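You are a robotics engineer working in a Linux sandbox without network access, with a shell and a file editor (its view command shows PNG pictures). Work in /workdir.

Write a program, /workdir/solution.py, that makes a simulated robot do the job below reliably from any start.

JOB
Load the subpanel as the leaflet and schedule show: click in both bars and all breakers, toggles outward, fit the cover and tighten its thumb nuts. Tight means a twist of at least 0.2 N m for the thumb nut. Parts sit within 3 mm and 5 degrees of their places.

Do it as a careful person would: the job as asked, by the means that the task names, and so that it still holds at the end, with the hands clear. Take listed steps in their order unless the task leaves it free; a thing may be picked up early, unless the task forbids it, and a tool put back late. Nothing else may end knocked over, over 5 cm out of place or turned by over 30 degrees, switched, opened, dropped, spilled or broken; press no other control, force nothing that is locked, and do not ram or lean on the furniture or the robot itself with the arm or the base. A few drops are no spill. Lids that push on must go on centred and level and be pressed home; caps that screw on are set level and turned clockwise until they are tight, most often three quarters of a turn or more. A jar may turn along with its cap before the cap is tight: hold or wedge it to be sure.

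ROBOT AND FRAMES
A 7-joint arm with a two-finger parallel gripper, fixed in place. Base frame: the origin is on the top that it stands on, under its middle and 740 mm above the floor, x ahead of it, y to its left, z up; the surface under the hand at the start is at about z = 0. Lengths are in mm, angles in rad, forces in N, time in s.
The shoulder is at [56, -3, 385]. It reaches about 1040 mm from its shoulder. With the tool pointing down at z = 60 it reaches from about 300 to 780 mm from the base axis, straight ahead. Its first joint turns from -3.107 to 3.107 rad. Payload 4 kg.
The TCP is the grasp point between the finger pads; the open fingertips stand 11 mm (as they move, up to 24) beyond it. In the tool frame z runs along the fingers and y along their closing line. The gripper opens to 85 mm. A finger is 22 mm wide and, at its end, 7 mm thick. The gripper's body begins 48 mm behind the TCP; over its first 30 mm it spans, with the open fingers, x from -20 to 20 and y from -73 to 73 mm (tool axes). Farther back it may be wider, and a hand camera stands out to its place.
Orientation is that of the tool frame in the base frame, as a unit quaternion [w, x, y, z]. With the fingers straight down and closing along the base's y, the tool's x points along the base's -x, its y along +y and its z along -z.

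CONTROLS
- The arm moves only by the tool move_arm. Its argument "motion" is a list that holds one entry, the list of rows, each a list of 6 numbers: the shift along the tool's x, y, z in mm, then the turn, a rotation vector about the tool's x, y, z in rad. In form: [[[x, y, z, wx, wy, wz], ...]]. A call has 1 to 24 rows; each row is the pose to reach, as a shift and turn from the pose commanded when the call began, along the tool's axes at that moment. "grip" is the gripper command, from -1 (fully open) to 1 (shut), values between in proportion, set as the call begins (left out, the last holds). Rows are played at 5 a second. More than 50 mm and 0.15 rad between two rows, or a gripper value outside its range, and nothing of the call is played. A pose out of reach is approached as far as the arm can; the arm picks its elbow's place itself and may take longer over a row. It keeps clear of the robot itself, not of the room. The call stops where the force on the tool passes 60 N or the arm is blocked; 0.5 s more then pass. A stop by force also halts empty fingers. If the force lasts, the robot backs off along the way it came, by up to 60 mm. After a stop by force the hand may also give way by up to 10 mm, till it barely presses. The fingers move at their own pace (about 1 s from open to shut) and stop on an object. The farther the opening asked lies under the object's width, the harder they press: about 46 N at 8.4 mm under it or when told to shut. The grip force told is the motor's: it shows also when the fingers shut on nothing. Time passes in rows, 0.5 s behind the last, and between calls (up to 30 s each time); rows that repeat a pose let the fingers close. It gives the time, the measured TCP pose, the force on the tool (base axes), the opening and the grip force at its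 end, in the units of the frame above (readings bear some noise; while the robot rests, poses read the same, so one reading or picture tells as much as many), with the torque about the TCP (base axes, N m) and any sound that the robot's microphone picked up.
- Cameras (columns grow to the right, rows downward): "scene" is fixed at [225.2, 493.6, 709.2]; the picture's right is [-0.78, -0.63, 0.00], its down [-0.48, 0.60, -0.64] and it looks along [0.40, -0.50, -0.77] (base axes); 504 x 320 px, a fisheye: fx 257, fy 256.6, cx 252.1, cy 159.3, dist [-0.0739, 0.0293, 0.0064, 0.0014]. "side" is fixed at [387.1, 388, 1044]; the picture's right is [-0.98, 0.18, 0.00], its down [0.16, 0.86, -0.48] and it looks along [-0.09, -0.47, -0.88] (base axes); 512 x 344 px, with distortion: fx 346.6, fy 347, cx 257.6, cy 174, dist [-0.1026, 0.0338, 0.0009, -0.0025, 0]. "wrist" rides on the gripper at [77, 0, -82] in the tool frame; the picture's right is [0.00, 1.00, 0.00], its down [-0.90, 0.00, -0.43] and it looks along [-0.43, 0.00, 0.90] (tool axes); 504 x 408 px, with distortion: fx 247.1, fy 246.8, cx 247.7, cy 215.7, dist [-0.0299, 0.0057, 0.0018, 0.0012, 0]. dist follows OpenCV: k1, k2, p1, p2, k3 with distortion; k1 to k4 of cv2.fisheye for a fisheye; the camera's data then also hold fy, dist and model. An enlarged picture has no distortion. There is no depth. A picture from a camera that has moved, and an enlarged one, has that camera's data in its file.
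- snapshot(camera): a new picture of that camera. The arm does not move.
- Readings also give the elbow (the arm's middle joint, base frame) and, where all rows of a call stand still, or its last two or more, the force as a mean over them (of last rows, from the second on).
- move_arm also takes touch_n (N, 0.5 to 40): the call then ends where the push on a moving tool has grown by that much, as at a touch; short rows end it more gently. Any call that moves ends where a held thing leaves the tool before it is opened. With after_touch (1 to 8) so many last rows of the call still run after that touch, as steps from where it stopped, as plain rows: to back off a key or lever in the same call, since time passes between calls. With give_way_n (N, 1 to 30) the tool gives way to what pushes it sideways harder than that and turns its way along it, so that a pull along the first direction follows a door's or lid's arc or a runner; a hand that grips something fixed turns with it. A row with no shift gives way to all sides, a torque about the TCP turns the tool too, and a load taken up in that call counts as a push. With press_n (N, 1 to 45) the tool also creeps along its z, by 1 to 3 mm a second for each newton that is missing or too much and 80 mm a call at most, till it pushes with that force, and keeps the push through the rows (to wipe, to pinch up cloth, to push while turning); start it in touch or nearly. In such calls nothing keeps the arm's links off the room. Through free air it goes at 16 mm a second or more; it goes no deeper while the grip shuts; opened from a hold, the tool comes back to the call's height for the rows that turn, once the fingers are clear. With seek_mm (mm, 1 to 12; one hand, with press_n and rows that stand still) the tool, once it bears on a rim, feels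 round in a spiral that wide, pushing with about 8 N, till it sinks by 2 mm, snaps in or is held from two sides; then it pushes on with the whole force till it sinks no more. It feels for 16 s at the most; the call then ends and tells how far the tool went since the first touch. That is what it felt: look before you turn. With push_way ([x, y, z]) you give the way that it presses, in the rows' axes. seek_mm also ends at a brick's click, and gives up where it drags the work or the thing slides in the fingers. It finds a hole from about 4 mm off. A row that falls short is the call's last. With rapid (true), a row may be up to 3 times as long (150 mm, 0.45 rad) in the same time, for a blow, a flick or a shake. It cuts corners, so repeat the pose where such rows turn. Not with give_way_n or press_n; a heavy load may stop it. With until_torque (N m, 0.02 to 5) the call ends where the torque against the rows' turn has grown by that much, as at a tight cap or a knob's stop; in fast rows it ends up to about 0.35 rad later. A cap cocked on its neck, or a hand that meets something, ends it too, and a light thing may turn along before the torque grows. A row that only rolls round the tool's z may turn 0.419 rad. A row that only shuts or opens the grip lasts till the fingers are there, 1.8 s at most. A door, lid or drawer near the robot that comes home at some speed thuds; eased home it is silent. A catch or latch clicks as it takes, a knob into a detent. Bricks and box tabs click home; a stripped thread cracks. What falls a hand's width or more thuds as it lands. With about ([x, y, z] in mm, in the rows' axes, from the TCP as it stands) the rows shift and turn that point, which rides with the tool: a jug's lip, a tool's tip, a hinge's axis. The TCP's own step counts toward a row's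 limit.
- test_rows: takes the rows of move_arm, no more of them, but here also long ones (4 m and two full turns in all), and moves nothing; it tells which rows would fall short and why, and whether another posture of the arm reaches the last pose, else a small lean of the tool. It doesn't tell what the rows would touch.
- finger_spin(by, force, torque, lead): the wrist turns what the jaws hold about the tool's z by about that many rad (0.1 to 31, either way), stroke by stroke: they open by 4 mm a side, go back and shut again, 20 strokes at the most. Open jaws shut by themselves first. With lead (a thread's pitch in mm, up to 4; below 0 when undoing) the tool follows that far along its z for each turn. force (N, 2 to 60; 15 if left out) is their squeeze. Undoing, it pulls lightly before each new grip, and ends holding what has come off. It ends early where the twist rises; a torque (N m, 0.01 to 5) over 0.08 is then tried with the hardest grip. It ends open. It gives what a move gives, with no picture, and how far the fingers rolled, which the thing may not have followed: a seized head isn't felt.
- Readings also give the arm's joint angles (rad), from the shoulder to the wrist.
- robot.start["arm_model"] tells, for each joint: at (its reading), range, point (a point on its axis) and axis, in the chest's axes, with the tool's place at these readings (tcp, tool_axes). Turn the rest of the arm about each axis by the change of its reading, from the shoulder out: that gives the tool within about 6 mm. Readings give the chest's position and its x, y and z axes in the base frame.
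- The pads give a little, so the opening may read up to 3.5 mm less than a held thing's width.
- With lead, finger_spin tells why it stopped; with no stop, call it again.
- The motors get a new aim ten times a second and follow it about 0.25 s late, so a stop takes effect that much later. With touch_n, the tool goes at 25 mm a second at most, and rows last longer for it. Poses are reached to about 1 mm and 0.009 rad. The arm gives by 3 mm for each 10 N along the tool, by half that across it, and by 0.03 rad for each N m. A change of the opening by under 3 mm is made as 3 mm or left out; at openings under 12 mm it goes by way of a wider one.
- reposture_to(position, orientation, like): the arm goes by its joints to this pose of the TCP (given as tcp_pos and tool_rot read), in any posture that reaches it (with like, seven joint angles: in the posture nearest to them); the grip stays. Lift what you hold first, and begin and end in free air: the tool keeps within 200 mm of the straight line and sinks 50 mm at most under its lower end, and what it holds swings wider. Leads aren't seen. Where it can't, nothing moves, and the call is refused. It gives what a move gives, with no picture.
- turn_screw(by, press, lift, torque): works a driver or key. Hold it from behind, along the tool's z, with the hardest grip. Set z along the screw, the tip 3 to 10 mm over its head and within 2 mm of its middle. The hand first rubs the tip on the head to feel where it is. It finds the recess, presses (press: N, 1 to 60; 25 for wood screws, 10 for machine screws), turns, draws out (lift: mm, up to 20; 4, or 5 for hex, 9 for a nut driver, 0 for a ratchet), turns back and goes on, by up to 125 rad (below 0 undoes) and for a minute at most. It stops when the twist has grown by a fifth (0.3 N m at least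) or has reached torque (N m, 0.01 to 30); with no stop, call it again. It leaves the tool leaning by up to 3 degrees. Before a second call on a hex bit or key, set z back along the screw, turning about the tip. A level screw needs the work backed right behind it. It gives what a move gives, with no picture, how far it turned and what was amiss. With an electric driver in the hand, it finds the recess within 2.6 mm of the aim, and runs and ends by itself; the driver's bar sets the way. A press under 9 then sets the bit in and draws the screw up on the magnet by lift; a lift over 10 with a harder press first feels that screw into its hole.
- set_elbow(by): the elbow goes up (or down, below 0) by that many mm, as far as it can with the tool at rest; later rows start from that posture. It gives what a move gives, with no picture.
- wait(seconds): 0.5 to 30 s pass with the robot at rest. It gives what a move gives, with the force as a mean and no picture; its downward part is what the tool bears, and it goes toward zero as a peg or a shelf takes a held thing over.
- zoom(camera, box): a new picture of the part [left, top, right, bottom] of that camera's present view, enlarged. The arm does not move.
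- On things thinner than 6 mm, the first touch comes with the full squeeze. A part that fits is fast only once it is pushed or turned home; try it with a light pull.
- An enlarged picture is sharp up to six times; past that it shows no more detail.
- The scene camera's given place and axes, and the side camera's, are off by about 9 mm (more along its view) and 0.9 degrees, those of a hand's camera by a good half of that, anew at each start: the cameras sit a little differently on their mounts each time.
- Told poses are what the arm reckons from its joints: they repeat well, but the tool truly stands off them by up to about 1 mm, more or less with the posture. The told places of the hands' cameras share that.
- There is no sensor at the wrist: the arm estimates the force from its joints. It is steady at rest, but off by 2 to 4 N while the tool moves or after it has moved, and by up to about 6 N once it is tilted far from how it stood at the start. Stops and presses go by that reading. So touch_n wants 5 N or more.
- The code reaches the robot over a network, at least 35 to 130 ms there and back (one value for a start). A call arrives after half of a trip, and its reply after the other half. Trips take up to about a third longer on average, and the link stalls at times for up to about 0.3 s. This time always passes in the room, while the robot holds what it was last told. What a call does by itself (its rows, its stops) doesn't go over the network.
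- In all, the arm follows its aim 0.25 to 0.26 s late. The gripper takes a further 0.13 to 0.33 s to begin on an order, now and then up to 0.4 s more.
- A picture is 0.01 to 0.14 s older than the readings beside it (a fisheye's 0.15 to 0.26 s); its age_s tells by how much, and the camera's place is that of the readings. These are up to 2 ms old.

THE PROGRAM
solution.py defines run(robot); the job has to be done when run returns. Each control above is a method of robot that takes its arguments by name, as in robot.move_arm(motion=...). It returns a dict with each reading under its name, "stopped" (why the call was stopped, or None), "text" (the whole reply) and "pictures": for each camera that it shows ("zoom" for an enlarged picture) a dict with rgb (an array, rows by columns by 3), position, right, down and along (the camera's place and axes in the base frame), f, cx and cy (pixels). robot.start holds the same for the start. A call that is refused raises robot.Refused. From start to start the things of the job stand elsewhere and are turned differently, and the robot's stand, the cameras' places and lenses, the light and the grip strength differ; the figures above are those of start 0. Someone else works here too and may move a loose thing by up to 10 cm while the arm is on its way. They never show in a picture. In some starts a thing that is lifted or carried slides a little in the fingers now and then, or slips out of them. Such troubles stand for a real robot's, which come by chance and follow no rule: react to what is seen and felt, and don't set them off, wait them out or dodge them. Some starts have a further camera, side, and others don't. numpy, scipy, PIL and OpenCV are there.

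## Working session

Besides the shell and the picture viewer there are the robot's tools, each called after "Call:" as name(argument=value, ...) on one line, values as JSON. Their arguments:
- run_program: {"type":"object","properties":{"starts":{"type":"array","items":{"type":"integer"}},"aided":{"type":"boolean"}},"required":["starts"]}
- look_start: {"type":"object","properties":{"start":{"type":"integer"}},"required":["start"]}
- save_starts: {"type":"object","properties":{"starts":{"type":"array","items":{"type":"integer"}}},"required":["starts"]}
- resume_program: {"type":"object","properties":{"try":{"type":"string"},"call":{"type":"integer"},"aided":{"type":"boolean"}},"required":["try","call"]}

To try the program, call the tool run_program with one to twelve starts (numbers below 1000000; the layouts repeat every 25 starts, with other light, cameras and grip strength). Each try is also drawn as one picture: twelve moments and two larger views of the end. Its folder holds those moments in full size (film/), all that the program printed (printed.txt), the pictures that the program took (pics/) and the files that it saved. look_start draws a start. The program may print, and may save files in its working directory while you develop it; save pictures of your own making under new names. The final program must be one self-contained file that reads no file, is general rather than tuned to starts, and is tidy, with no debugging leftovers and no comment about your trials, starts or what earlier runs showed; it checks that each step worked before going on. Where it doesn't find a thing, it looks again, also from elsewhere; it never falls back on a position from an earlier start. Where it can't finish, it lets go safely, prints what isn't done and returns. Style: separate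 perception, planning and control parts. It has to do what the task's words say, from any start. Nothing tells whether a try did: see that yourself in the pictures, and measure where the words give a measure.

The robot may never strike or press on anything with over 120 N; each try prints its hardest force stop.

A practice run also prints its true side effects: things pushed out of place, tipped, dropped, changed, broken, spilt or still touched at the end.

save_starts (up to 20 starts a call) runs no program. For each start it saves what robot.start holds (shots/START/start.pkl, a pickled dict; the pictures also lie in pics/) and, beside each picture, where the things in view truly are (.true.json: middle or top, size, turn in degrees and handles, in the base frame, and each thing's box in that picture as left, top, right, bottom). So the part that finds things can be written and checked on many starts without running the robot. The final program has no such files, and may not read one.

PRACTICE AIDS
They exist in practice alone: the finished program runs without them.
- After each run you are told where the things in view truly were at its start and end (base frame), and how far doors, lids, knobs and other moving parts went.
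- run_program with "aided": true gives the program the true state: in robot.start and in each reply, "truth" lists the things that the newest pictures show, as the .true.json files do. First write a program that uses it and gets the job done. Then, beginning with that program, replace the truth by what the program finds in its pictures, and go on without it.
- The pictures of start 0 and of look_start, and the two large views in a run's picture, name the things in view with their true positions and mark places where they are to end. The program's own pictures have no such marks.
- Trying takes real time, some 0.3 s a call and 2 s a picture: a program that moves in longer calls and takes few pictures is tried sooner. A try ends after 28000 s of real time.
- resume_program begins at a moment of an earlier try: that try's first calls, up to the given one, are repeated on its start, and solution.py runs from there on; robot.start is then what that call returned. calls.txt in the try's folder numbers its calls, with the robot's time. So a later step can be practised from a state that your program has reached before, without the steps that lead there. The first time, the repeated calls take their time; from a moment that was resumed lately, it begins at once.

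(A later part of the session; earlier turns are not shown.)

```bash
cd /workdir && cat src/g_job.py
```

```text
# ======================================================================================
# Control: looking round
# ======================================================================================

def looking_down(eye, up):
    """The tool's pose with the camera at `eye`, looking straight down, the picture's top this way."""
    return frame(eye, np.cross(-Z, up), -Z) @ inverse(CAMERA_ON_TOOL)


class Scout:
    """Takes the hand clear of everything from pose to pose, and the camera to what must be seen."""
    TALL = STAND + box(2000, 2000, (0, 325))        # nothing on the worktop is higher
    BEHIND = box(670, (180, 540), (0, 320))         # where the boards stand, in the panel's frame

    def __init__(self, arm):
        self.arm, self.scene, self.part = arm, None, None       # `part` is the one in hand

    def obstacles(self):
        unseen = Boxes() if len(self.scene.boards) == 2 else self.BEHIND.at(self.scene.panel)
        return self.scene.solids(without=self.part) + unseen

    def route(self, goal, obstacles=None):
        body = hand(int(round(self.arm.opening)))
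        if self.arm.held:
            body += self.part.model.shape.body.at(inverse(self.arm.held.pose))
        return plan_route(self.arm.tool, goal, body, self.obstacles() if obstacles is None else obstacles)

    def go(self, goal, obstacles=None):
        self.arm.follow(self.route(goal, obstacles))

    def go_to_see(self, points, distance, sides=FROM_ABOVE, without=None):
        self.go(plan_lookout(points, sides, distance, self.arm.tool, int(round(self.arm.opening)),
                             self.obstacles(), self.scene.solids(without=without)))

    def survey(self):
        """Finds the panel, the boards and the parts."""
        self.arm.slide(shift(max(0, 395 - self.arm.tool[2, 3]) * Z) @ self.arm.tool @ twist(self.arm.joints[6] / 3 * Z), 45)
        views = []
        for distance in (450, 540, 380):
            for angle in np.linspace(-105, 93, 7)[::-1 if self.arm.tool[1, 3] > 0 else 1]:
                self.go(looking_down(SHOULDER * X + distance * heading(angle) + 500 * Z, heading(angle)), self.TALL)
                views.append(self.arm.look())
            self.scene = Scene(table_shade(views))
            if any(self.measure_panel(guess, views) for guess in self.scene.panel_guesses(views)[:2]):
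                break
        else:
            raise Setback('the panel is not to be seen')
        self.scene.find_boards(views)
        views += self.tour()
        self.scene.find_boards(views)
        self.scene.search(views, *self.scene.region(), MODELS)

    def measure_panel(self, guess, views):
        """Looks at the panel from four sides, which also tells how the camera sits on its mount."""
        middle, outward = guess[:3, 3], bearing(guess[:3, 3] - SHOULDER)
        tools = within_reach(np.array([looking_down(middle - 50 * heading(outward + roll) + 380 * Z, heading(outward + roll))
                                       for roll in range(-150, 151, 10)]))
        tools = tools[Posture(tools).strain < 0.5]
        tools, close = tools[np.linspace(0, len(tools) - 1, 4).astype(int)], []
        self.go(within_reach(shift(125 * Z) @ tools)[0], self.TALL)
        for tool in tools:
            self.go(tool, STAND + box(2000, 2000, (0, 150)))
            close.append(self.arm.look(PANEL_HULL.at(guess).corners()))
        self.arm.slide(within_reach(shift(125 * Z) @ tools)[-1], 45)
        mount, found = max((calibrate(PANEL, guess @ turn(Z, yaw), close) for yaw in (0, 180)),
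                           key=lambda result: result[1].score)
        if found.score < 0.4:
            return False
        self.scene.panel, self.arm.mount = found.pose, mount
        for view in views:
            view.remount(mount)
        return True

    def tour(self, sides=FROM_ABOVE):
        """Pictures of the whole worktop."""
        spots = [(-200, -170), (-460, -170), (-450, 170), (-170, 200), (170, 200), (430, 170), (430, -170), (200, -170)]
        spots = apply(self.scene.panel, np.pad(spots, ((0, 0), (0, 1))))
        views = []
        for spot in spots[::-1 if np.argmin(np.linalg.norm(spots - self.arm.tool[:3, 3], axis=1)) > 3 else 1]:
            try:
                self.go_to_see(spot + 90 * CUBE * (X + Y) + 10 * Z, 340, sides)
                views.append(self.arm.look())
            except Setback:
                continue
        return views

    def inspect(self, part):
        """Looks closely at a part and round it; returns what lies there now, if anything."""
        corners, middle = part.body.corners(), part.middle
        self.go_to_see(corners, 380 if part.model is PLATE else 260, without=part)
        views = [self.arm.look(), self.arm.look(corners, 25)]
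        now = self.update(views, middle)
        if now and now.model in BARS:
            for side in (1, -1):
                if now.screws < 0.8:
                    self.go_to_see(now.body.corners(), 240, facing(side * now.pose[:3, 2]), without=now)
                    views.append(self.arm.look(now.body.corners()))
                    self.scene.track(views[1:])
        return now

    def update(self, views, spot, reach=130):
        self.scene.track(views)
        self.scene.search(views, spot - reach, spot + reach, MODELS[1:], thorough=True)
        near = [part for part in self.scene.loose if np.linalg.norm((part.middle - spot)[:2]) < 30]
        return max(near, key=lambda part: part.score, default=None)

    def find(self, kind):
        """A loose part of this kind that a close look has just borne out."""
        for attempt in range(3):
            passed = []
            while candidates := [part for part in self.scene.candidates(kind)
                                 if all(np.linalg.norm(part.middle - spot) > 20 for spot in passed)]:
                part = min(candidates, key=lambda each: 6 * each.misfits.get(kind, 1) + self.effort(each))
                passed.append(part.middle)
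                part = self.inspect(part)
                if part and part.kind is kind and part.grain < SHARP:
                    return part
            views = self.tour([(slanted(25, heading(120 * attempt)), 0.0)] + [(way, 1 + cost) for way, cost in FROM_ABOVE])
            self.scene.track(views)
            self.scene.search(views, *self.scene.region(), MODELS, thorough=attempt > 0)
        raise Missing(f'no {kind.name} is to be seen')

    def effort(self, part):
        return min(grip_costs(part.pose, part.model.grips, self.scene.solids(without=part)).min(), 5) - 2 * part.score


# ======================================================================================
# Control: the job
# ======================================================================================

def in_hand(tool):
    """The ways that a part may shift between the pads."""
    x, y, z = tool[:3, :3].T
    return freedom([10 * x, 10 * z, 0.8 * y], [10 * y, 0.8 * x, 0.8 * z])


class Job(Scout):
    ATTEMPTS = 8
    ABOVE = {ONE_POLE: 76, TWO_POLE: 76, LONG: 45, SHORT: 45, PLATE: 32, KNOB: 42}     # hovering over the place
    NUDGES = [(0, 0), (0, -0.8), (0, 0.8), (0.8, 0), (-0.8, 0), (1.3, -1.3), (-1.3, -1.3), (1.3, 1.3), (-1.3, 1.3)]

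    def fill(self, place):
        """Brings a part of the right kind to its place and makes it fast, with several attempts."""
        for _ in range(self.ATTEMPTS):
            try:
                return self.bring(self.find(place.kind), place)
            except Missing:
                raise
            except Setback as setback:
                print(f'{place.kind.name}, {place.where}: {setback}; trying again')
                self.recover(setback)
        raise Setback(f'the {place.kind.name} would not go to its place')

    def bring(self, part, place):
        for _ in range(5):
            transfer = Transfer(self.scene, part, place)
            target, is_place = self.carry(transfer, self.pick_up(part, transfer))
            if is_place:
                return self.install(place, target)
            self.set_down(target)
        raise Setback('it could not be turned the right way')

    def first_route(self, options, goal_of):
        """Takes the hand to the first of the options that it can get to, and returns that one."""
        for option in options[:8]:
            try:
                route = self.route(goal_of(option))
            except Setback:
                continue
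            self.arm.follow(route)
            return option
        raise Setback('the hand cannot get there')

    def pick_up(self, part, transfer):
        arm, grips = self.arm, [grip for grip, _ in transfer.grips(part.pose)]
        if not grips:
            raise Setback('there is no room for the fingers')
        arm.set_fingers(grips[0].opening())
        grip = self.first_route(grips, lambda each: part.pose @ each.pose @ shift(-APPROACH * Z))
        arm.set_fingers(grip.opening())
        view = arm.look(part.body.corners())
        found = fit(part.model.shape, part.pose, [view], NEARLY_FLAT, 5, self.scene.solids(without=part))
        if found.score < 0.3:
            raise Setback('it is no longer where it was')
        part.pose = found.pose
        tool = part.pose @ grip.pose
        arm.slide(tool @ shift(-APPROACH * Z))
        if arm.slide(tool, 5.0, touch_n=12) and difference(tool, arm.tool)[0] > 2:
            arm.back_off()
            raise Setback('the fingers met something')
        arm.settle(tool)
        arm.set_fingers(0)
        if not -4 < arm.opening - grip.width < 3:
            arm.set_fingers(grip.opening())
            arm.back_off()
            raise Setback('the fingers did not close on it as they should')
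        self.part, arm.held = part, Grip(grip.pose, grip.width)
        arm.slide(shift(20 * Z) @ arm.aim, 10)
        return grip

    def carry(self, transfer, grip):
        """Takes the part to hover over its next stop; returns that, and whether it is the part's place."""
        for _ in range(3):
            held = self.arm.held.pose
            target, is_place = self.first_route(
                transfer.targets(grip, self.arm.held),
                lambda option: shift((self.ABOVE[self.part.model] if option[1] else 25) * Z) @ option[0] @ held)
            self.view = self.check_hold(target)
            distance, angle = difference(held, self.arm.held.pose)
            if distance < 3 and angle < 4:
                return target, is_place
        raise Setback('it keeps shifting in the fingers')

    def check_hold(self, target):
        """Measures how the part lies in the fingers, in a picture that also shows where it is to go."""
        arm, part, shape = self.arm, self.part, self.part.model.shape
        part.pose = arm.tool @ inverse(arm.held.pose)
        view = arm.look(np.vstack([part.body.corners(), apply(target, shape.body.corners())]), 45)
        blockers, ways = self.scene.solids(without=part), in_hand(view.tool)
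        found = fit(shape, view.tool @ inverse(arm.held.pose), [view], ways, 4, blockers)
        if found.score < 0.45:
            guesses = [view.tool @ about(fingertip(arm.held.width) * Z - 8 * Z, turn(Y, angle)) @ inverse(arm.held.pose)
                       for angle in range(-60, 61, 12)]
            found = max([found] + [fit(shape, guess, [view], ways, 10, blockers) for guess in guesses],
                        key=lambda each: each.score * min(1, each.seen / 0.2))
        if found.score < 0.3:
            raise Setback('it cannot be made out in the fingers')
        part.pose, arm.held.pose = found.pose, inverse(found.pose) @ view.tool
        return view

    def set_down(self, target):
        arm, part = self.arm, self.part
        tool = target @ arm.held.pose
        arm.slide(shift(7 * Z) @ tool)
        if arm.touch(shift(-0.7 * Z) @ tool, 10) > 4:
            arm.slide(shift(25 * Z) @ tool)
            raise Setback('something lies where it was to be set down')
        part.pose = target
        self.let_go()

    def let_go(self, in_panel=False):
        self.arm.ease()
        self.arm.set_fingers(self.arm.held.opening(in_panel))
        self.part = None
        self.arm.back_off()

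    def install(self, place, target):
        arm, part = self.arm, self.part
        reference = LOADED if part.model in (PLATE, KNOB) else PANEL
        hiding = [each.body for each in [part] + self.scene.fitted if reference is PANEL or each.model not in BREAKERS]
        panel = fit(reference, self.scene.panel, [self.view], ALMOST_FIXED, 2.5, solid(*hiding)).pose
        target = panel @ inverse(self.scene.panel) @ target
        if part.model is PLATE:
            self.seat_cover(target)
        elif part.model is KNOB:
            self.screw_on(target)
        else:
            self.click_in(target, panel)
        part.pose = self.scene.panel @ inverse(panel) @ target
        self.scene.loose.remove(part)
        self.scene.fitted.append(part)
        self.let_go(in_panel=True)

    def lower(self, target, clear, home, axes):
        """Lowers the part from `clear` mm above its place, a little aside each time, and yields
        whenever it has come within `home` mm of it."""
        arm, seat = self.arm, target @ self.arm.held.pose
        for nudge in self.NUDGES:
            aside = axes[:3, :2] @ nudge
            arm.settle(shift(aside + clear * Z) @ seat)
            arm.touch(shift(aside - 2 * Z) @ seat)
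            if arm.tool[2, 3] - seat[2, 3] < home:
                yield seat
            arm.ease()
        arm.slide(shift(self.ABOVE[self.part.model] * Z) @ seat)
        raise Setback('it does not go in')

    def click_in(self, target, panel):
        arm = self.arm
        arm.snapped = False
        seat = shift(-1.5 * panel[:3, 1] * (self.part.model in BREAKERS)) @ target @ arm.held.pose
        arm.slide(shift(self.ABOVE[self.part.model] * Z) @ seat)
        if arm.slide(shift(9 * Z) @ seat, 5.0, touch_n=10):
            arm.slide(shift(self.ABOVE[self.part.model] * Z) @ seat)
            raise Setback('something is in its way')
        for _ in self.lower(target, 7, 3, panel):
            for force in (32, 45):
                if not arm.snapped:
                    arm.press(force)
            if arm.snapped:
                return

    def seat_cover(self, target):
        for _ in self.lower(target, 22, 2, target):
            return self.arm.press(12)

    def screw_on(self, target):
        arm = self.arm
        seat = next(self.lower(target, 19, 10, target))
        nut = frame((arm.tool @ inverse(arm.held.pose))[:3, 3], X, Z)
        height = arm.tool[2, 3] - seat[2, 3]
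        grip, length = plan_strokes(nut, self.obstacles())
        part = self.part
        self.let_go()
        for stroke in range(int(9 * 360 / length)):
            start = shift(-min(height, stroke * length / 360) * Z) @ nut
            if stroke:
                arm.play(self.stroke(start, grip, length, 0))
            else:
                self.go(start @ grip.pose @ shift(-APPROACH * Z))
            arm.settle(start @ grip.pose)
            arm.set_fingers(0)
            self.part, arm.held = part, grip
            if self.twist(start, grip, length):
                return
            arm.set_fingers(grip.opening())
        raise Setback('the nut does not get tight')

    @staticmethod
    def stroke(nut, grip, start, end):
        angles = np.linspace(start, end, int(abs(end - start) / 7.5) + 2)
        return [nut @ shift(-angle / 360 * Z) @ turn(Z, -angle) @ grip.pose for angle in angles[1:]]

    def twist(self, nut, grip, length):
        """One clockwise stroke; tells whether the nut is tight."""
        arm, angle = self.arm, 0
        while angle < length - 3 and arm.play(self.stroke(nut, grip, angle, length), until_torque=0.3):
            angle = max(angle, -bearing((inverse(nut) @ arm.tool @ inverse(grip.pose))[:3, 0] @ turn(Z, -10)[:3, :3].T) % 360 - 10)
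            twists = []
            for _ in range(5):
                arm.play(self.stroke(nut, grip, angle, angle + 2.5) * 3)
                angle += 2.5
                twists.append(arm.torque[2] + np.cross(arm.tool[:3, 3] - nut[:3, 3], arm.force)[2])
                if sum(twist > 0.32 for twist in twists) >= 2:
                    return True
        return False

    def recover(self, setback):
        arm, part = self.arm, self.part
        if isinstance(setback, Slipped):
            spot = arm.tool[:3, 3] * (X + Y)
            arm.set_fingers(FULL_OPENING)
            self.scene.loose.remove(part)
            self.part = None
            self.go_to_see(spot + 60 * CUBE * (X + Y) + 10 * Z, 330)
            self.update([arm.look()], spot, 250)
        elif arm.held:
            transfer = Transfer(self.scene, part, None)
            self.set_down(self.carry(transfer, arm.held)[0])

    def stand_clear(self):
        if self.scene is None or self.scene.panel is None:
            return
        self.go(within_reach(np.array([looking_down(self.scene.panel[:3, 3] + 480 * Z, self.scene.panel[:3, 3] - SHOULDER)]))[0])


def run(robot):
    job, todo = Job(Arm(robot)), list(PLACES)
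    try:
        job.survey()
        while todo:
            job.fill(todo[0])
            todo.pop(0)
    except Setback as setback:
        print(f'Stopped: {setback}. Not done:', '; '.join(f'{place.kind.name} ({place.where})' for place in todo))
    job.stand_clear()
```

```bash
cd /workdir && cat src/c_vision.py
```

```text
# ======================================================================================
# Perception: pictures, and fitting a shape's edges to them
# ======================================================================================

class View:
    """A picture of the hand camera, with the place of the camera and of the fingers."""

    def __init__(self, picture, told, opening, mount):
        self.rgb = picture['rgb']
        self.tone = cv2.GaussianBlur(np.sqrt(self.rgb.astype(np.float32) + 4), (0, 0), 0.7)
        self.size = np.array(self.rgb.shape[1::-1])
        self.focal = np.array([picture['f'], picture.get('fy', picture['f'])], float)
        self.centre = np.array([picture['cx'], picture['cy']], float)
        self.distortion = picture.get('dist', np.zeros(5))
        self.told, self.tool = told, told @ inverse(CAMERA_ON_TOOL)
        self.fingers = (fingers(int(round(opening))) + box(30, 38, (-90, -64))).at(self.tool)
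        self.remount(mount)

    def remount(self, mount):
        """Takes account of how the camera truly sits on its mount."""
        self.pose = self.told @ mount
        self.eye = self.pose[:3, 3]

    def project(self, points):
        local = (points - self.eye) @ self.pose[:3, :3]
        depth = np.maximum(local[..., 2], 1e-3)
        x, y = np.clip(local[..., 0] / depth, -2, 2), np.clip(local[..., 1] / depth, -2, 2)
        k1, k2, p1, p2, k3 = self.distortion
        r2 = x * x + y * y
        radial = 1 + r2 * (k1 + r2 * (k2 + r2 * k3))
        bent = np.stack([x * radial + 2 * p1 * x * y + p2 * (r2 + 2 * x * x),
                         y * radial + 2 * p2 * x * y + p1 * (r2 + 2 * y * y)], -1)
        return bent * self.focal + self.centre

    def grain(self, point):
        """The size of a pixel there, in mm."""
        return np.linalg.norm(point - self.eye) / self.focal[0]

    def frames(self, points, border=4):
        pixels = self.project(points)
        return ((pixels > border) & (pixels < self.size - 1 - border)).all(-1)

    def shows(self, points, blockers):
        """Tells which points lie in the picture with neither the fingers nor a blocker before them."""
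        shown = self.frames(points)
        if shown.any():
            middle = points[shown].mean(0)
            spread = np.linalg.norm(points[shown] - middle, axis=1).max()
            sight = np.linspace(middle, self.eye, int(np.linalg.norm(self.eye - middle) / 30) + 2)
            blockers = self.fingers.grown(1.5) + blockers
            near = blockers[blockers.distance(sight).min(1) < spread + 15]
            shown[shown] = ~near.hide(points[shown], self.eye)
        return shown

    def sample(self, image, pixels):
        flat = pixels.reshape(len(pixels), -1, 2).astype(np.float32)
        values = cv2.remap(image, flat, None, cv2.INTER_LINEAR, borderMode=cv2.BORDER_REPLICATE)
        return values.reshape(pixels.shape[:-1] + image.shape[2:])

    def colours(self, points):
        return self.sample(self.rgb, self.project(points)) if len(points) else np.zeros((0, 3))


@dataclass
class Edges:
    """What pictures show across a shape's edges: per edge point, the nearest steps in colour."""
    point: np.ndarray
    across: np.ndarray
    pixel: np.ndarray
    offset: np.ndarray
    strength: np.ndarray

    @staticmethod
    def joined(parts):
        return Edges(*(np.concatenate(column) for column in zip(*(vars(part).values() for part in parts))))

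    def match(self, moved, spread):
        """Offset and weight of the step that suits each point best once it has moved across."""
        spread = np.maximum(spread, 0.7 * self.pixel)[:, None]
        weight = self.strength * np.exp(-0.5 * ((self.offset - moved[..., None]) / spread) ** 2)
        best = weight.argmax(-1)
        return self.offset[np.arange(len(self.point)), best], weight.max(-1)

    def slopes(self, pivot):
        """How far each point moves across its edge for a shift, and a turn about the pivot."""
        return np.hstack([self.across, np.cross(self.point - pivot, self.across)])


def find_edges(shape, pose, view, reach, blockers):
    """Looks for colour steps within `reach` of each visible edge point; None if there are few."""
    eye = apply(inverse(pose), view.eye)
    facing = np.linalg.norm(np.cross(unit(shape.points - eye), shape.tangents), axis=1) > 0.3
    seen = facing & view.frames(apply(pose, shape.points))
    seen[seen] = ~shape.body.grown(-0.15).hide(shape.sharp[seen], eye)
    seen[seen] = view.shows(apply(pose, shape.points[seen]), blockers)
    if seen.sum() < 6:
        return None
    point, tangent = apply(pose, shape.points[seen]), shape.tangents[seen] @ pose[:3, :3].T
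    across = unit(np.cross(point - view.eye, tangent))
    at = view.project(point)
    along = unit(view.project(point + 0.5 * tangent) - at)
    normal = along[:, ::-1] * [-1, 1]
    per_mm = ((view.project(point + 0.5 * across) - at) * normal).sum(1) * 2
    normal, pixel = normal * np.sign(per_mm)[:, None], 1 / abs(per_mm)
    span = int(np.clip(reach / np.median(pixel), 2, 60)) + 2
    run = np.arange(-span, span + 0.1, 0.5)
    grid = (at[:, None, None] + run[:, None, None] * normal[:, None, None]
            + np.array([-1.5, 0, 1.5])[:, None] * along[:, None, None])
    strip = view.sample(view.tone, grid)
    profile = strip.mean(2)
    step = np.linalg.norm(profile[:, 2:] - profile[:, :-2], axis=2)
    askew = np.linalg.norm(strip[:, 2:-2, 2] - strip[:, 2:-2, 0], axis=2) / 3
    before, here, after = step[:, :-2], step[:, 1:-1], step[:, 2:]
    peak = (here > before) & (here >= after)
    offset = run[2:-2] + 0.25 * (before - after) / np.minimum(before + after - 2 * here, -1e-6)
    clear = np.maximum(here - askew, 0) * peak
    strength = clear ** 2 / (clear ** 2 + 0.3 ** 2)
    order = np.argsort(-strength * (1 - 0.3 * abs(run[2:-2]) / span), axis=1)[:, :5]
    strength = np.pad(np.take_along_axis(strength, order, 1), ((0, 0), (0, 5 - order.shape[1])))
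    offset = np.pad(np.take_along_axis(offset * peak, order, 1), ((0, 0), (0, 5 - order.shape[1])))
    return Edges(point, across, pixel, offset * pixel[:, None], strength)


def settle(edges, slopes, spread, start=None, known=0.0):
    """Least squares on the matched steps, drawn ever tighter. The unknowns are scaled so that
    1 is their usual size; `known` is how far they have strayed from their usual value already."""
    change = np.zeros(slopes.shape[1]) if start is None else start
    for width in np.geomspace(max(spread, 0.25), 0.25, 6):
        offset, weight = edges.match(slopes @ change, width)
        weight = weight / (edges.pixel ** 2 + 0.3 ** 2)
        system = slopes.T @ (slopes * weight[:, None]) + np.eye(len(change))
        change = np.linalg.solve(system, slopes.T @ (weight * offset) - known)
    return change


def scan(edges, slopes, reach):
    """The best of a grid of values of the first three unknowns, and the grid's step in mm."""
    step = max(reach / 5, 0.8 * np.median(edges.pixel))
    ticks = np.arange(-int(reach / step), int(reach / step) + 1) * step
    scale = np.percentile(abs(slopes[:, :3]), 95, axis=0) + 1e-3
    grid = np.array(list(itertools.product(*[ticks[abs(ticks) <= 3 * s] / s for s in scale])))
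    some = slice(None, None, len(slopes) // 200 + 1)
    few = Edges(*(column[some] for column in vars(edges).values()))
    votes = few.match(grid @ slopes[some, :3].T, 0.6 * step)[1].mean(1)
    return np.pad(grid[votes.argmax()], (0, slopes.shape[1] - 3)), step


def freedom(shifts, turns):
    """The ways that a thing may move, as columns (shift, turn in rad) of their usual size. The
    first two shifts and the first turn are the ones that are searched widely."""
    columns = [np.r_[v, 0, 0, 0] for v in shifts] + [np.r_[0, 0, 0, np.radians(v)] for v in turns]
    columns.insert(2, columns.pop(len(shifts)))
    return np.column_stack(columns)


FLAT = freedom([10 * X, 10 * Y], [10 * Z])
NEARLY_FLAT = freedom([10 * X, 10 * Y, 0.7 * Z], [10 * Z, 0.2 * X, 0.2 * Y])
ALMOST_FIXED = freedom([1.5 * X, 1.5 * Y, 1.0 * Z], [0.3 * Z, 0.15 * X, 0.15 * Y])
ANY_WAY = freedom([10 * X, 10 * Y, 10 * Z], [10 * Z, 5 * X, 5 * Y])


@dataclass
class Fit:
    pose: np.ndarray
    score: float = 0.0      # the share of the visible edges that the pictures bear out
    seen: float = 0.0       # how many edge points were visible, against all that the shape has


def fit(shape, pose, views, ways, reach, blockers=Boxes()):
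    """Moves the shape in the given ways until its edges lie on those of the pictures."""
    result, total = Fit(pose), np.zeros(ways.shape[1])
    for window in [reach] + [w for w in (3.0, 1.2) if w < reach]:
        found = [find_edges(shape, result.pose, view, 1.3 * window, blockers) for view in views]
        if not any(found):
            return Fit(result.pose)
        edges = Edges.joined([part for part in found if part])
        pivot = apply(result.pose, shape.middle)
        slopes = edges.slopes(pivot) @ ways
        start, spread = scan(edges, slopes, window) if window == reach > 1.5 else (None, window / 3)
        change = settle(edges, slopes, spread, start, total)
        total += change
        motion = ways @ change
        result = Fit(shift(motion[:3]) @ about(pivot, twist(motion[3:])) @ result.pose,
                     edges.match(slopes @ change, 0.4)[1].mean(), len(slopes) / len(shape.points))
    return result


def calibrate(shape, pose, views):
    """Finds how the camera sits on its mount, and the pose of a thing that it saw from several sides."""
    usual = np.r_[[6.0] * 3, [0.012] * 3]
    mount, total = SAME, np.zeros(9)
    for view in views:
        view.remount(mount)
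    loose = [fit(shape, fit(shape, pose, [view], FLAT, 22).pose, [view], ANY_WAY, 5) for view in views]
    good = [(view, each.pose) for view, each in zip(views, loose) if each.score > 0.7 * max(f.score for f in loose)]
    for stage in range(4):
        found, slopes = [], []
        for view, own_pose in good:
            edges = find_edges(shape, own_pose if stage == 0 else pose, view, 2.0, Boxes())
            if stage == 0:
                moved = edges.point - apply(pose @ inverse(own_pose), edges.point)
                edges.offset = edges.match(np.zeros(len(moved)), 0.5)[0][:, None] + (moved * edges.across).sum(1)[:, None]
                edges.strength = edges.strength.max(1, keepdims=True)
            on_mount = -edges.slopes(view.eye) @ np.kron(np.eye(2), view.pose[:3, :3]) * usual
            found.append(edges)
            slopes.append(np.hstack([on_mount, edges.slopes(pose[:3, 3]) @ FLAT * 10]))
        change = settle(Edges.joined(found), np.vstack(slopes), 20 if stage == 0 else 1.0, known=total)
        total += change
        mount = mount @ shift(change[:3] * usual[:3]) @ twist(change[3:6] * usual[3:])
        motion = FLAT @ change[6:] * 10
        pose = shift(motion[:3]) @ about(pose[:3, 3], twist(motion[3:])) @ pose
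        for view in views:
            view.remount(mount)
    return mount, fit(shape, pose, views, FLAT, 1.2)
```

```bash
cd /workdir && cat src/d_search.py
```

```text
# ======================================================================================
# Perception: searching the table for things
# ======================================================================================

def shade(rgb):
    """Lightness, warmth (red over blue) and greenness of colours, each on a log scale."""
    return np.log(np.asarray(rgb, np.float32) + 8) @ np.float32([[1 / 3, 1, -0.5], [1 / 3, 0, 1], [1 / 3, -1, -0.5]])


def table_shade(views):
    """The shade of the wooden top, which makes up the warmer part of the ground round the robot."""
    ground = np.array([radius * heading(angle) for radius in range(200, 600, 20) for angle in range(-90, 90, 3)])
    shades = np.vstack([shade(view.colours(ground[view.shows(ground, Boxes())])) for view in views])
    return np.median(shades[shades[:, 1] > np.percentile(shades[:, 1], 45)], axis=0)


class PlanMap:
    """The edges and tints that several pictures agree on, as seen from straight above, level by level."""
    WAYS = 12
    GREY, NOT_GREY, WARM, NOT_WARM = range(WAYS, WAYS + 4)

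    def __init__(self, views, table, low, high, cell, blockers=Boxes()):
        self.views, self.table, self.blockers = views, table, blockers
        self.low, self.cell = np.array(low[:2], float), cell
        self.size = ((np.array(high[:2]) - self.low) / cell).astype(int) // 4 * 4
        self.levels = {}

    def layer(self, view, height):
        """One picture laid flat at this height: edge directions (as doubled angles), warmth and weight."""
        columns, rows = ((np.arange(n // 4) * 4 + 1.5) * self.cell + start for n, start in zip(self.size, self.low))
        points = np.stack(np.meshgrid(columns, rows, height), -1)[:, :, 0]
        steepness = unit(view.eye - points)[..., 2]
        usable = view.frames(points, 6) & (steepness > 0.55)
        if not usable.any():
            return 0.0
        usable[usable] = ~(view.fingers.grown(3) + self.blockers).hide(points[usable], view.eye)
        weight = cv2.erode((usable * steepness ** 4).astype(np.float32), np.ones((2, 2)))
        pixels, weight = (cv2.resize(a.astype(np.float32), self.size) for a in (view.project(points), weight))
        per_cell = self.cell * view.focal[0] / (view.eye[2] - height)
        flat = view.sample(cv2.GaussianBlur(view.tone, (0, 0), 0.4 * per_cell), pixels)
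        dx, dy = cv2.Sobel(flat, -1, 1, 0, scale=1 / 8), cv2.Sobel(flat, -1, 0, 1, scale=1 / 8)
        xx, yy, xy = (cv2.transform(a * b, np.ones((1, 3))) for a, b in ((dx, dx), (dy, dy), (dx, dy)))
        energy = xx + yy + 0.45 ** 2
        warmth = 2 * np.log(flat[..., 0] / flat[..., 2]) - self.table[1]
        return np.stack([(xx - yy) / energy, 2 * xy / energy, warmth, np.ones_like(xx)]) * weight

    def level(self, height):
        """Votes (up to 100) in each cell for an edge facing each of the ways, and for the tints."""
        if height not in self.levels:
            total = np.zeros((4, *self.size[::-1]), np.float32)
            for view in self.views:
                total += self.layer(view, height)
            cos, sin, warmth, sure = total / (total[3] + 0.03)
            doubled = 2 * np.pi * np.arange(self.WAYS) / self.WAYS
            edges = [np.maximum(cos * np.cos(a) + sin * np.sin(a), -0.2) for a in doubled]
            grey, warm = (np.clip(10 * sign * warmth - 1.4, -1, 1) * sure for sign in (-1, 1))
            self.levels[height] = [(100 * image).astype(np.int16) for image in edges + [grey, -grey, warm, -warm]]
        return self.levels[height]

    def match(self, shape, rest, count, yaws=(-180, 180)):
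        """The most likely poses of a shape that rests like this, turned within this range."""
        points, facing, tint = plan_marks(shape, rest)
        levels = [self.level(int(round(z / 8) * 8)) for z in points[:, 2]]
        radius = np.linalg.norm(points[:, :2], axis=1).max()
        pad = int(radius / self.cell) + 2
        padded = {id(level): [np.pad(image, pad) for image in level] for level in {id(l): l for l in levels}.values()}
        width, depth = self.size
        best, best_yaw = np.zeros((depth, width), np.int16), np.zeros((depth, width), np.float32)
        for yaw in np.arange(*yaws, np.degrees(1.5 * self.cell / radius)):
            cells = np.rint(apply(turn(Z, yaw), points)[:, :2] / self.cell).astype(int) + pad
            ways = np.rint((facing + np.radians(yaw)) / np.pi * self.WAYS).astype(int) % self.WAYS
            votes = np.zeros_like(best)
            for level, channel, (u, v) in zip(levels, np.where(tint, tint, ways), cells):
                votes += padded[id(level)][channel][v:v + depth, u:u + width]
            best_yaw[votes > best] = yaw
            np.maximum(best, votes, out=best)
        found = []
        for _ in range(count):
            v, u = np.unravel_index(best.argmax(), best.shape)
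            if best[v, u] < 15 * len(points):
                break
            pose = shift(*(self.low + self.cell * np.array([u, v])), 0) @ turn(Z, best_yaw[v, u]) @ rest
            found.append(Fit(pose, best[v, u] / 100 / len(points)))
            cv2.circle(best, (int(u), int(v)), int(max(0.3 * radius, 12) / self.cell), 0, -1)
        return found


def plan_marks(shape, rest):
    """What a resting shape shows from above: points, with the way that the edge there faces or
    else the tint to be found there. Points just round the shape are to show the table."""
    def some(rows, count):
        return np.resize(dice.permutation(rows), (count * bool(len(rows)), 5))

    dice = np.random.default_rng(0)
    points, tangents = apply(rest, shape.points), shape.tangents @ rest[:3, :3].T
    upper = (abs(tangents[:, 2]) < 0.1) & (points[:, 2] > 1)
    for side in range(0, 360, 90):
        eye = apply(inverse(rest), 5000 * Z + 100 * heading(side))
        upper &= ~shape.body.grown(-0.15).hide(shape.sharp + 0.5 * rest[2, :3], eye)
    marks = [some(np.column_stack([points, np.arctan2(tangents[:, 0], -tangents[:, 1]), 0 * upper])[upper], 96)]

    body, margin = shape.body.at(rest), 2 + 0.03 * shape.radius
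    spots = dice.uniform(-1, 1, (3000, 3)) * (shape.radius + 4 * margin) * (X + Y)
    tops = spots + body.top(spots)[:, None] * Z
    around = np.array([body.top(spots + margin * k * heading(a)) > 0 for k in (1, 3) for a in range(0, 360, 45)])
    warm = (shape.warm.at(rest).distance(tops) < 1.5).any(0)
    inner = around[:8].all(0) & (tops[:, 2] > 0)
    beside = around[8:].any(0) & ~around[:8].any(0) & (tops[:, 2] == 0)
    outside = PlanMap.NOT_GREY if (inner & ~warm).any() else PlanMap.NOT_WARM
    for chosen, tint in ((inner & ~warm, PlanMap.GREY), (inner & warm, PlanMap.WARM), (beside, outside)):
        marks.append(some(np.column_stack([tops, 0 * warm, tint + 0 * warm])[chosen], 32))
    marks = np.vstack(marks)
    return marks[:, :3], marks[:, 3], marks[:, 4].astype(int)


def shown_share(view, shape, pose, blockers):
    return view.shows(apply(pose, shape.points[::len(shape.points) // 30 + 1]) + 0.5 * Z, blockers).mean()


def best_views(views, shape, pose, blockers, count=3):
    """The pictures that show most of a thing, and most sharply."""
    worth = np.array([shown_share(view, shape, pose, blockers) ** 2 / view.grain(pose[:3, 3]) for view in views])
    return [views[i] for i in np.argsort(-worth)[:count] if worth[i] > 0.15 * worth.max()]


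def face_shades(boxes, share, solids, views, steepest=-0.5):
    """The shades that pictures show on the faces of some boxes; `steepest` leaves out upright faces."""
    points, normals = boxes.faces(share)
    shades = [np.zeros((0, 3))]
    for view in views:
        facing = points[((unit(view.eye - points) * normals).sum(1) > 0.35) & (normals[:, 2] > steepest)]
        shades.append(shade(view.colours(facing[view.shows(facing, solids)])))
    return np.vstack(shades)


def breaker_misfits(model, pose, views, blockers, table):
    """How badly the colours of body and toggle suit each kind of breaker of this width."""
    boxes = model.shape.body.at(pose)
    body = face_shades(boxes[1:3], 0.6, boxes + blockers, views, steepest=0.5)
    toggle = face_shades(boxes[3:], 0.45, boxes + blockers, views)
    misfits = {}
    for kind in (kind for kind in KINDS if kind.model is model):
        misfits[kind] = abs(np.median(body[:, 0]) - table[0] - kind.lightness) if len(body) else 0.5
        if len(body) and len(toggle):
            seen, due = np.array([np.median(toggle, 0) - np.median(body, 0), kind.toggle]) * [0.4, 1, 2]
            misfits[kind] += np.linalg.norm(seen - due * np.clip(seen @ due / (due @ due), 0.6, 1.6))
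        else:
            misfits[kind] += 0.25
    return misfits


def screw_evidence(shape, pose, views, blockers):
    """Above 0 where the pictures show screws on the bar's top or a plain bottom, below 0 for the opposite."""
    along = np.arange(5 - shape.high[1], shape.high[1] - 5, 0.5).reshape(-1, 20)
    evidence = 0.0
    for view, (height, sign) in itertools.product(views, ((17.6, 1), (-0.2, -1))):
        points = apply(pose, along[..., None] * Y + height * Z)
        slant = sign * unit(view.eye - points[:, 10]) @ pose[:3, 2]
        usable = (slant > 0.3) & (view.grain(points[0, 0]) < 2.2 * slant)
        usable &= view.shows(points[:, 0], blockers) & view.shows(points[:, -1], blockers)
        if usable.sum() >= 3:
            profile = shade(view.colours(points[usable])).mean(0)
            ripple = np.linalg.norm(np.fft.rfft(profile, axis=0)[1:4]) / 10
            evidence += sign * np.clip(np.log(ripple / 0.025), -1, 1)
    return evidence


@dataclass(eq=False)
class Part:
    model: Model
    pose: np.ndarray
    score: float = 0.0
    misfits: dict = field(default_factory=dict)     # how badly it suits each kind
    grain: float = np.inf                           # mm per pixel in the sharpest picture of it
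    screws: float = 0.0                             # how clearly a bar's screws were seen

    @property
    def kind(self):
        return min(self.misfits, key=self.misfits.get)

    @property
    def middle(self):
        return apply(self.pose, self.model.shape.middle)

    @property
    def body(self):
        return self.model.shape.body.at(self.pose)

    @property
    def hull(self):
        """The body, with the cover counted as one block."""
        return box(145, 125, (0, 18)).at(self.pose) if self.model is PLATE else self.body


def leading(guesses):
    """The guesses that are promising and not far behind a rival at the same spot."""
    middles, scores = np.array([guess.middle[:2] for guess in guesses]), np.array([guess.score for guess in guesses])
    return [guess for guess, middle in zip(guesses, middles)
            if guess.score > max(0.3, scores[np.linalg.norm(middles - middle, axis=1) < 25].max() - 0.12)]


def judge(model, guess, views, blockers, table, ways=FLAT, reach=5.0):
    """Fits a part near the guess and scores it by its edges and its colours."""
    shape = model.shape
    views = best_views(views, shape, guess, blockers)
    found = fit(shape, guess, views, ways, reach, blockers)
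    part = Part(model, found.pose, misfits={kind: 0.0 for kind in KINDS if kind.model is model})
    warmth = face_shades(part.body[:3] if model in BREAKERS else part.body, 0.7, part.body + blockers, views)[:, 1]
    if found.score > 0.2 and len(warmth):
        tinted = (warmth - table[1]) * (1 if len(shape.warm) else -1) > 0.08
        part.score = found.score * min(1, found.seen / 0.2) * min(1, tinted.mean() / 0.7)
        part.grain = min(view.grain(part.middle) for view in views)
    if part.score and model in BREAKERS:
        part.misfits = breaker_misfits(model, part.pose, views, blockers, table)
        part.score -= 0.25 * min(part.misfits[part.kind], 0.8)
    if part.score and model in BARS:
        part.screws = screw_evidence(shape, part.pose, views, blockers)
        if part.screws < 0:
            part.pose, part.screws = part.pose @ about(8.5 * Z, turn(Y, 180)), -part.screws
    return part


class Scene:
    """What is known of the worktop: the panel, the boards behind it, and the parts."""
    FAMILIES = ((PLATE,), BREAKERS, (LONG,), (SHORT,), (KNOB,))

    def __init__(self, table):
        self.table = table
        self.panel, self.boards = None, {}
        self.loose, self.fitted = [], []

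    def fixtures(self):
        return solid(STAND, FENCE.at(self.panel), *(shape.body.at(pose) for shape, pose in self.boards.items()))

    def solids(self, without=None, with_panel=True):
        parts = [part.body for part in self.loose + self.fitted if part is not without]
        return solid(self.fixtures(), *parts, *([PANEL.body.at(self.panel)] if with_panel else []))

    def region(self):
        corners = box(630, (-400, 440), 0).at(self.panel).corners()
        return np.maximum(corners.min(0)[:2], REACH[0]), np.minimum(corners.max(0)[:2], REACH[1])

    def candidates(self, kind):
        """The loose parts that are of this kind, or may be for all that was seen of them."""
        family = next(family for family in self.FAMILIES if kind.model in family)
        return [part for part in self.loose if part.kind is kind or part.grain > SHARP and part.model in family]

    def panel_guesses(self, views):
        return [found.pose for found in PlanMap(views, self.table, *REACH, 5.0).match(PANEL, SAME, 3)]

    def find_boards(self, views):
        """Looks for the leaflet and the schedule, which face the panel's front more or less."""
        yaw = bearing(self.panel[:3, 0])
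        self.boards = {}
        for shape in (LEAFLET, SCHEDULE_BOARD):
            blockers = self.fixtures() + PANEL_HULL.at(self.panel)
            guesses = PlanMap(views, self.table, *REACH, 5.0, blockers).match(shape, SAME, 10, (yaw - 25, yaw + 25))
            fits = [(guess.score, fit(shape, guess.pose, best_views(views, shape, guess.pose, blockers), FLAT, 30, blockers))
                    for guess in guesses if shape.body.gaps(guess.pose, blockers)[0] > -15]
            score, pose = max(((vote + found.score, found.pose) for vote, found in fits), key=lambda pair: pair[0],
                              default=(0, None))
            if score > 0.8:
                self.boards[shape] = pose

    def track(self, views):
        """Refits the loose parts in view; drops and returns those that are no longer there."""
        gone = []
        for part in self.loose:
            blockers = self.solids(without=part)
            if max(shown_share(view, part.model.shape, part.pose, blockers) for view in views) > 0.75:
                now = judge(part.model, part.pose, views, blockers, self.table)
                if now.score > LIKELY and now.grain < 1.5 * part.grain:
                    vars(part).update(vars(now))
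                elif now.score < UNLIKELY:
                    gone.append(part)
        self.loose = [part for part in self.loose if part not in gone]
        return gone

    def search(self, views, low, high, models, thorough=False):
        """Adds the parts of these models that the pictures show in a region, or corrects them.
        A thorough search also tries the ways to lie that only a fall brings about."""
        fixed, plan = self.fixtures() + PANEL_HULL.at(self.panel), None
        for family in (family for family in self.FAMILIES if set(family) & set(models)):
            if PLATE in family:
                self.search_map(PlanMap(views, self.table, low, high, 5.0, fixed), family, thorough)
                continue
            covers = [part.hull for part in self.loose if part.model is PLATE and not thorough]
            plan = plan or PlanMap(views, self.table, low, high, 3.0, solid(fixed, *covers))
            self.search_map(plan, family, thorough)

    def search_map(self, plan, family, thorough):
        guesses = [Part(model, found.pose, found.score) for model in family
                   for rest in model.rests[:None if thorough else 3]
                   for found in plan.match(model.shape, rest, 20 if family is BREAKERS else 6)]
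        rivals = []
        for guess in leading([guess for guess in guesses if guess.body.gaps(SAME, plan.blockers)[0] > -7]):
            beside = [part.body for part in self.loose if part.body.gaps(SAME, guess.body)[0] > -4]
            rivals.append(judge(guess.model, guess.pose, plan.views, solid(plan.blockers, *beside), self.table))
        for part in sorted(rivals, key=lambda rival: -rival.score):
            if part.score > LIKELY and part.body.gaps(SAME, plan.blockers)[0] > -3:
                self.admit(part)

    def admit(self, part):
        """Takes a sighting in, unless it overlaps a part that is better founded."""
        def merit(sighting):
            return sighting.score * (0.6 if sighting.model in BARS else 1)

        clashes = [other for other in self.loose if part.body.gaps(SAME, other.body)[0] < -4
                   or part.model is other.model is PLATE]
        if all(merit(part) > merit(other) and part.grain < 1.5 * other.grain for other in clashes):
            self.loose = [other for other in self.loose if other not in clashes] + [part]


LIKELY, UNLIKELY = 0.33, 0.2    # scores
SHARP = 1.0                     # mm per pixel
REACH = (-450, -950), (950, 950)
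```

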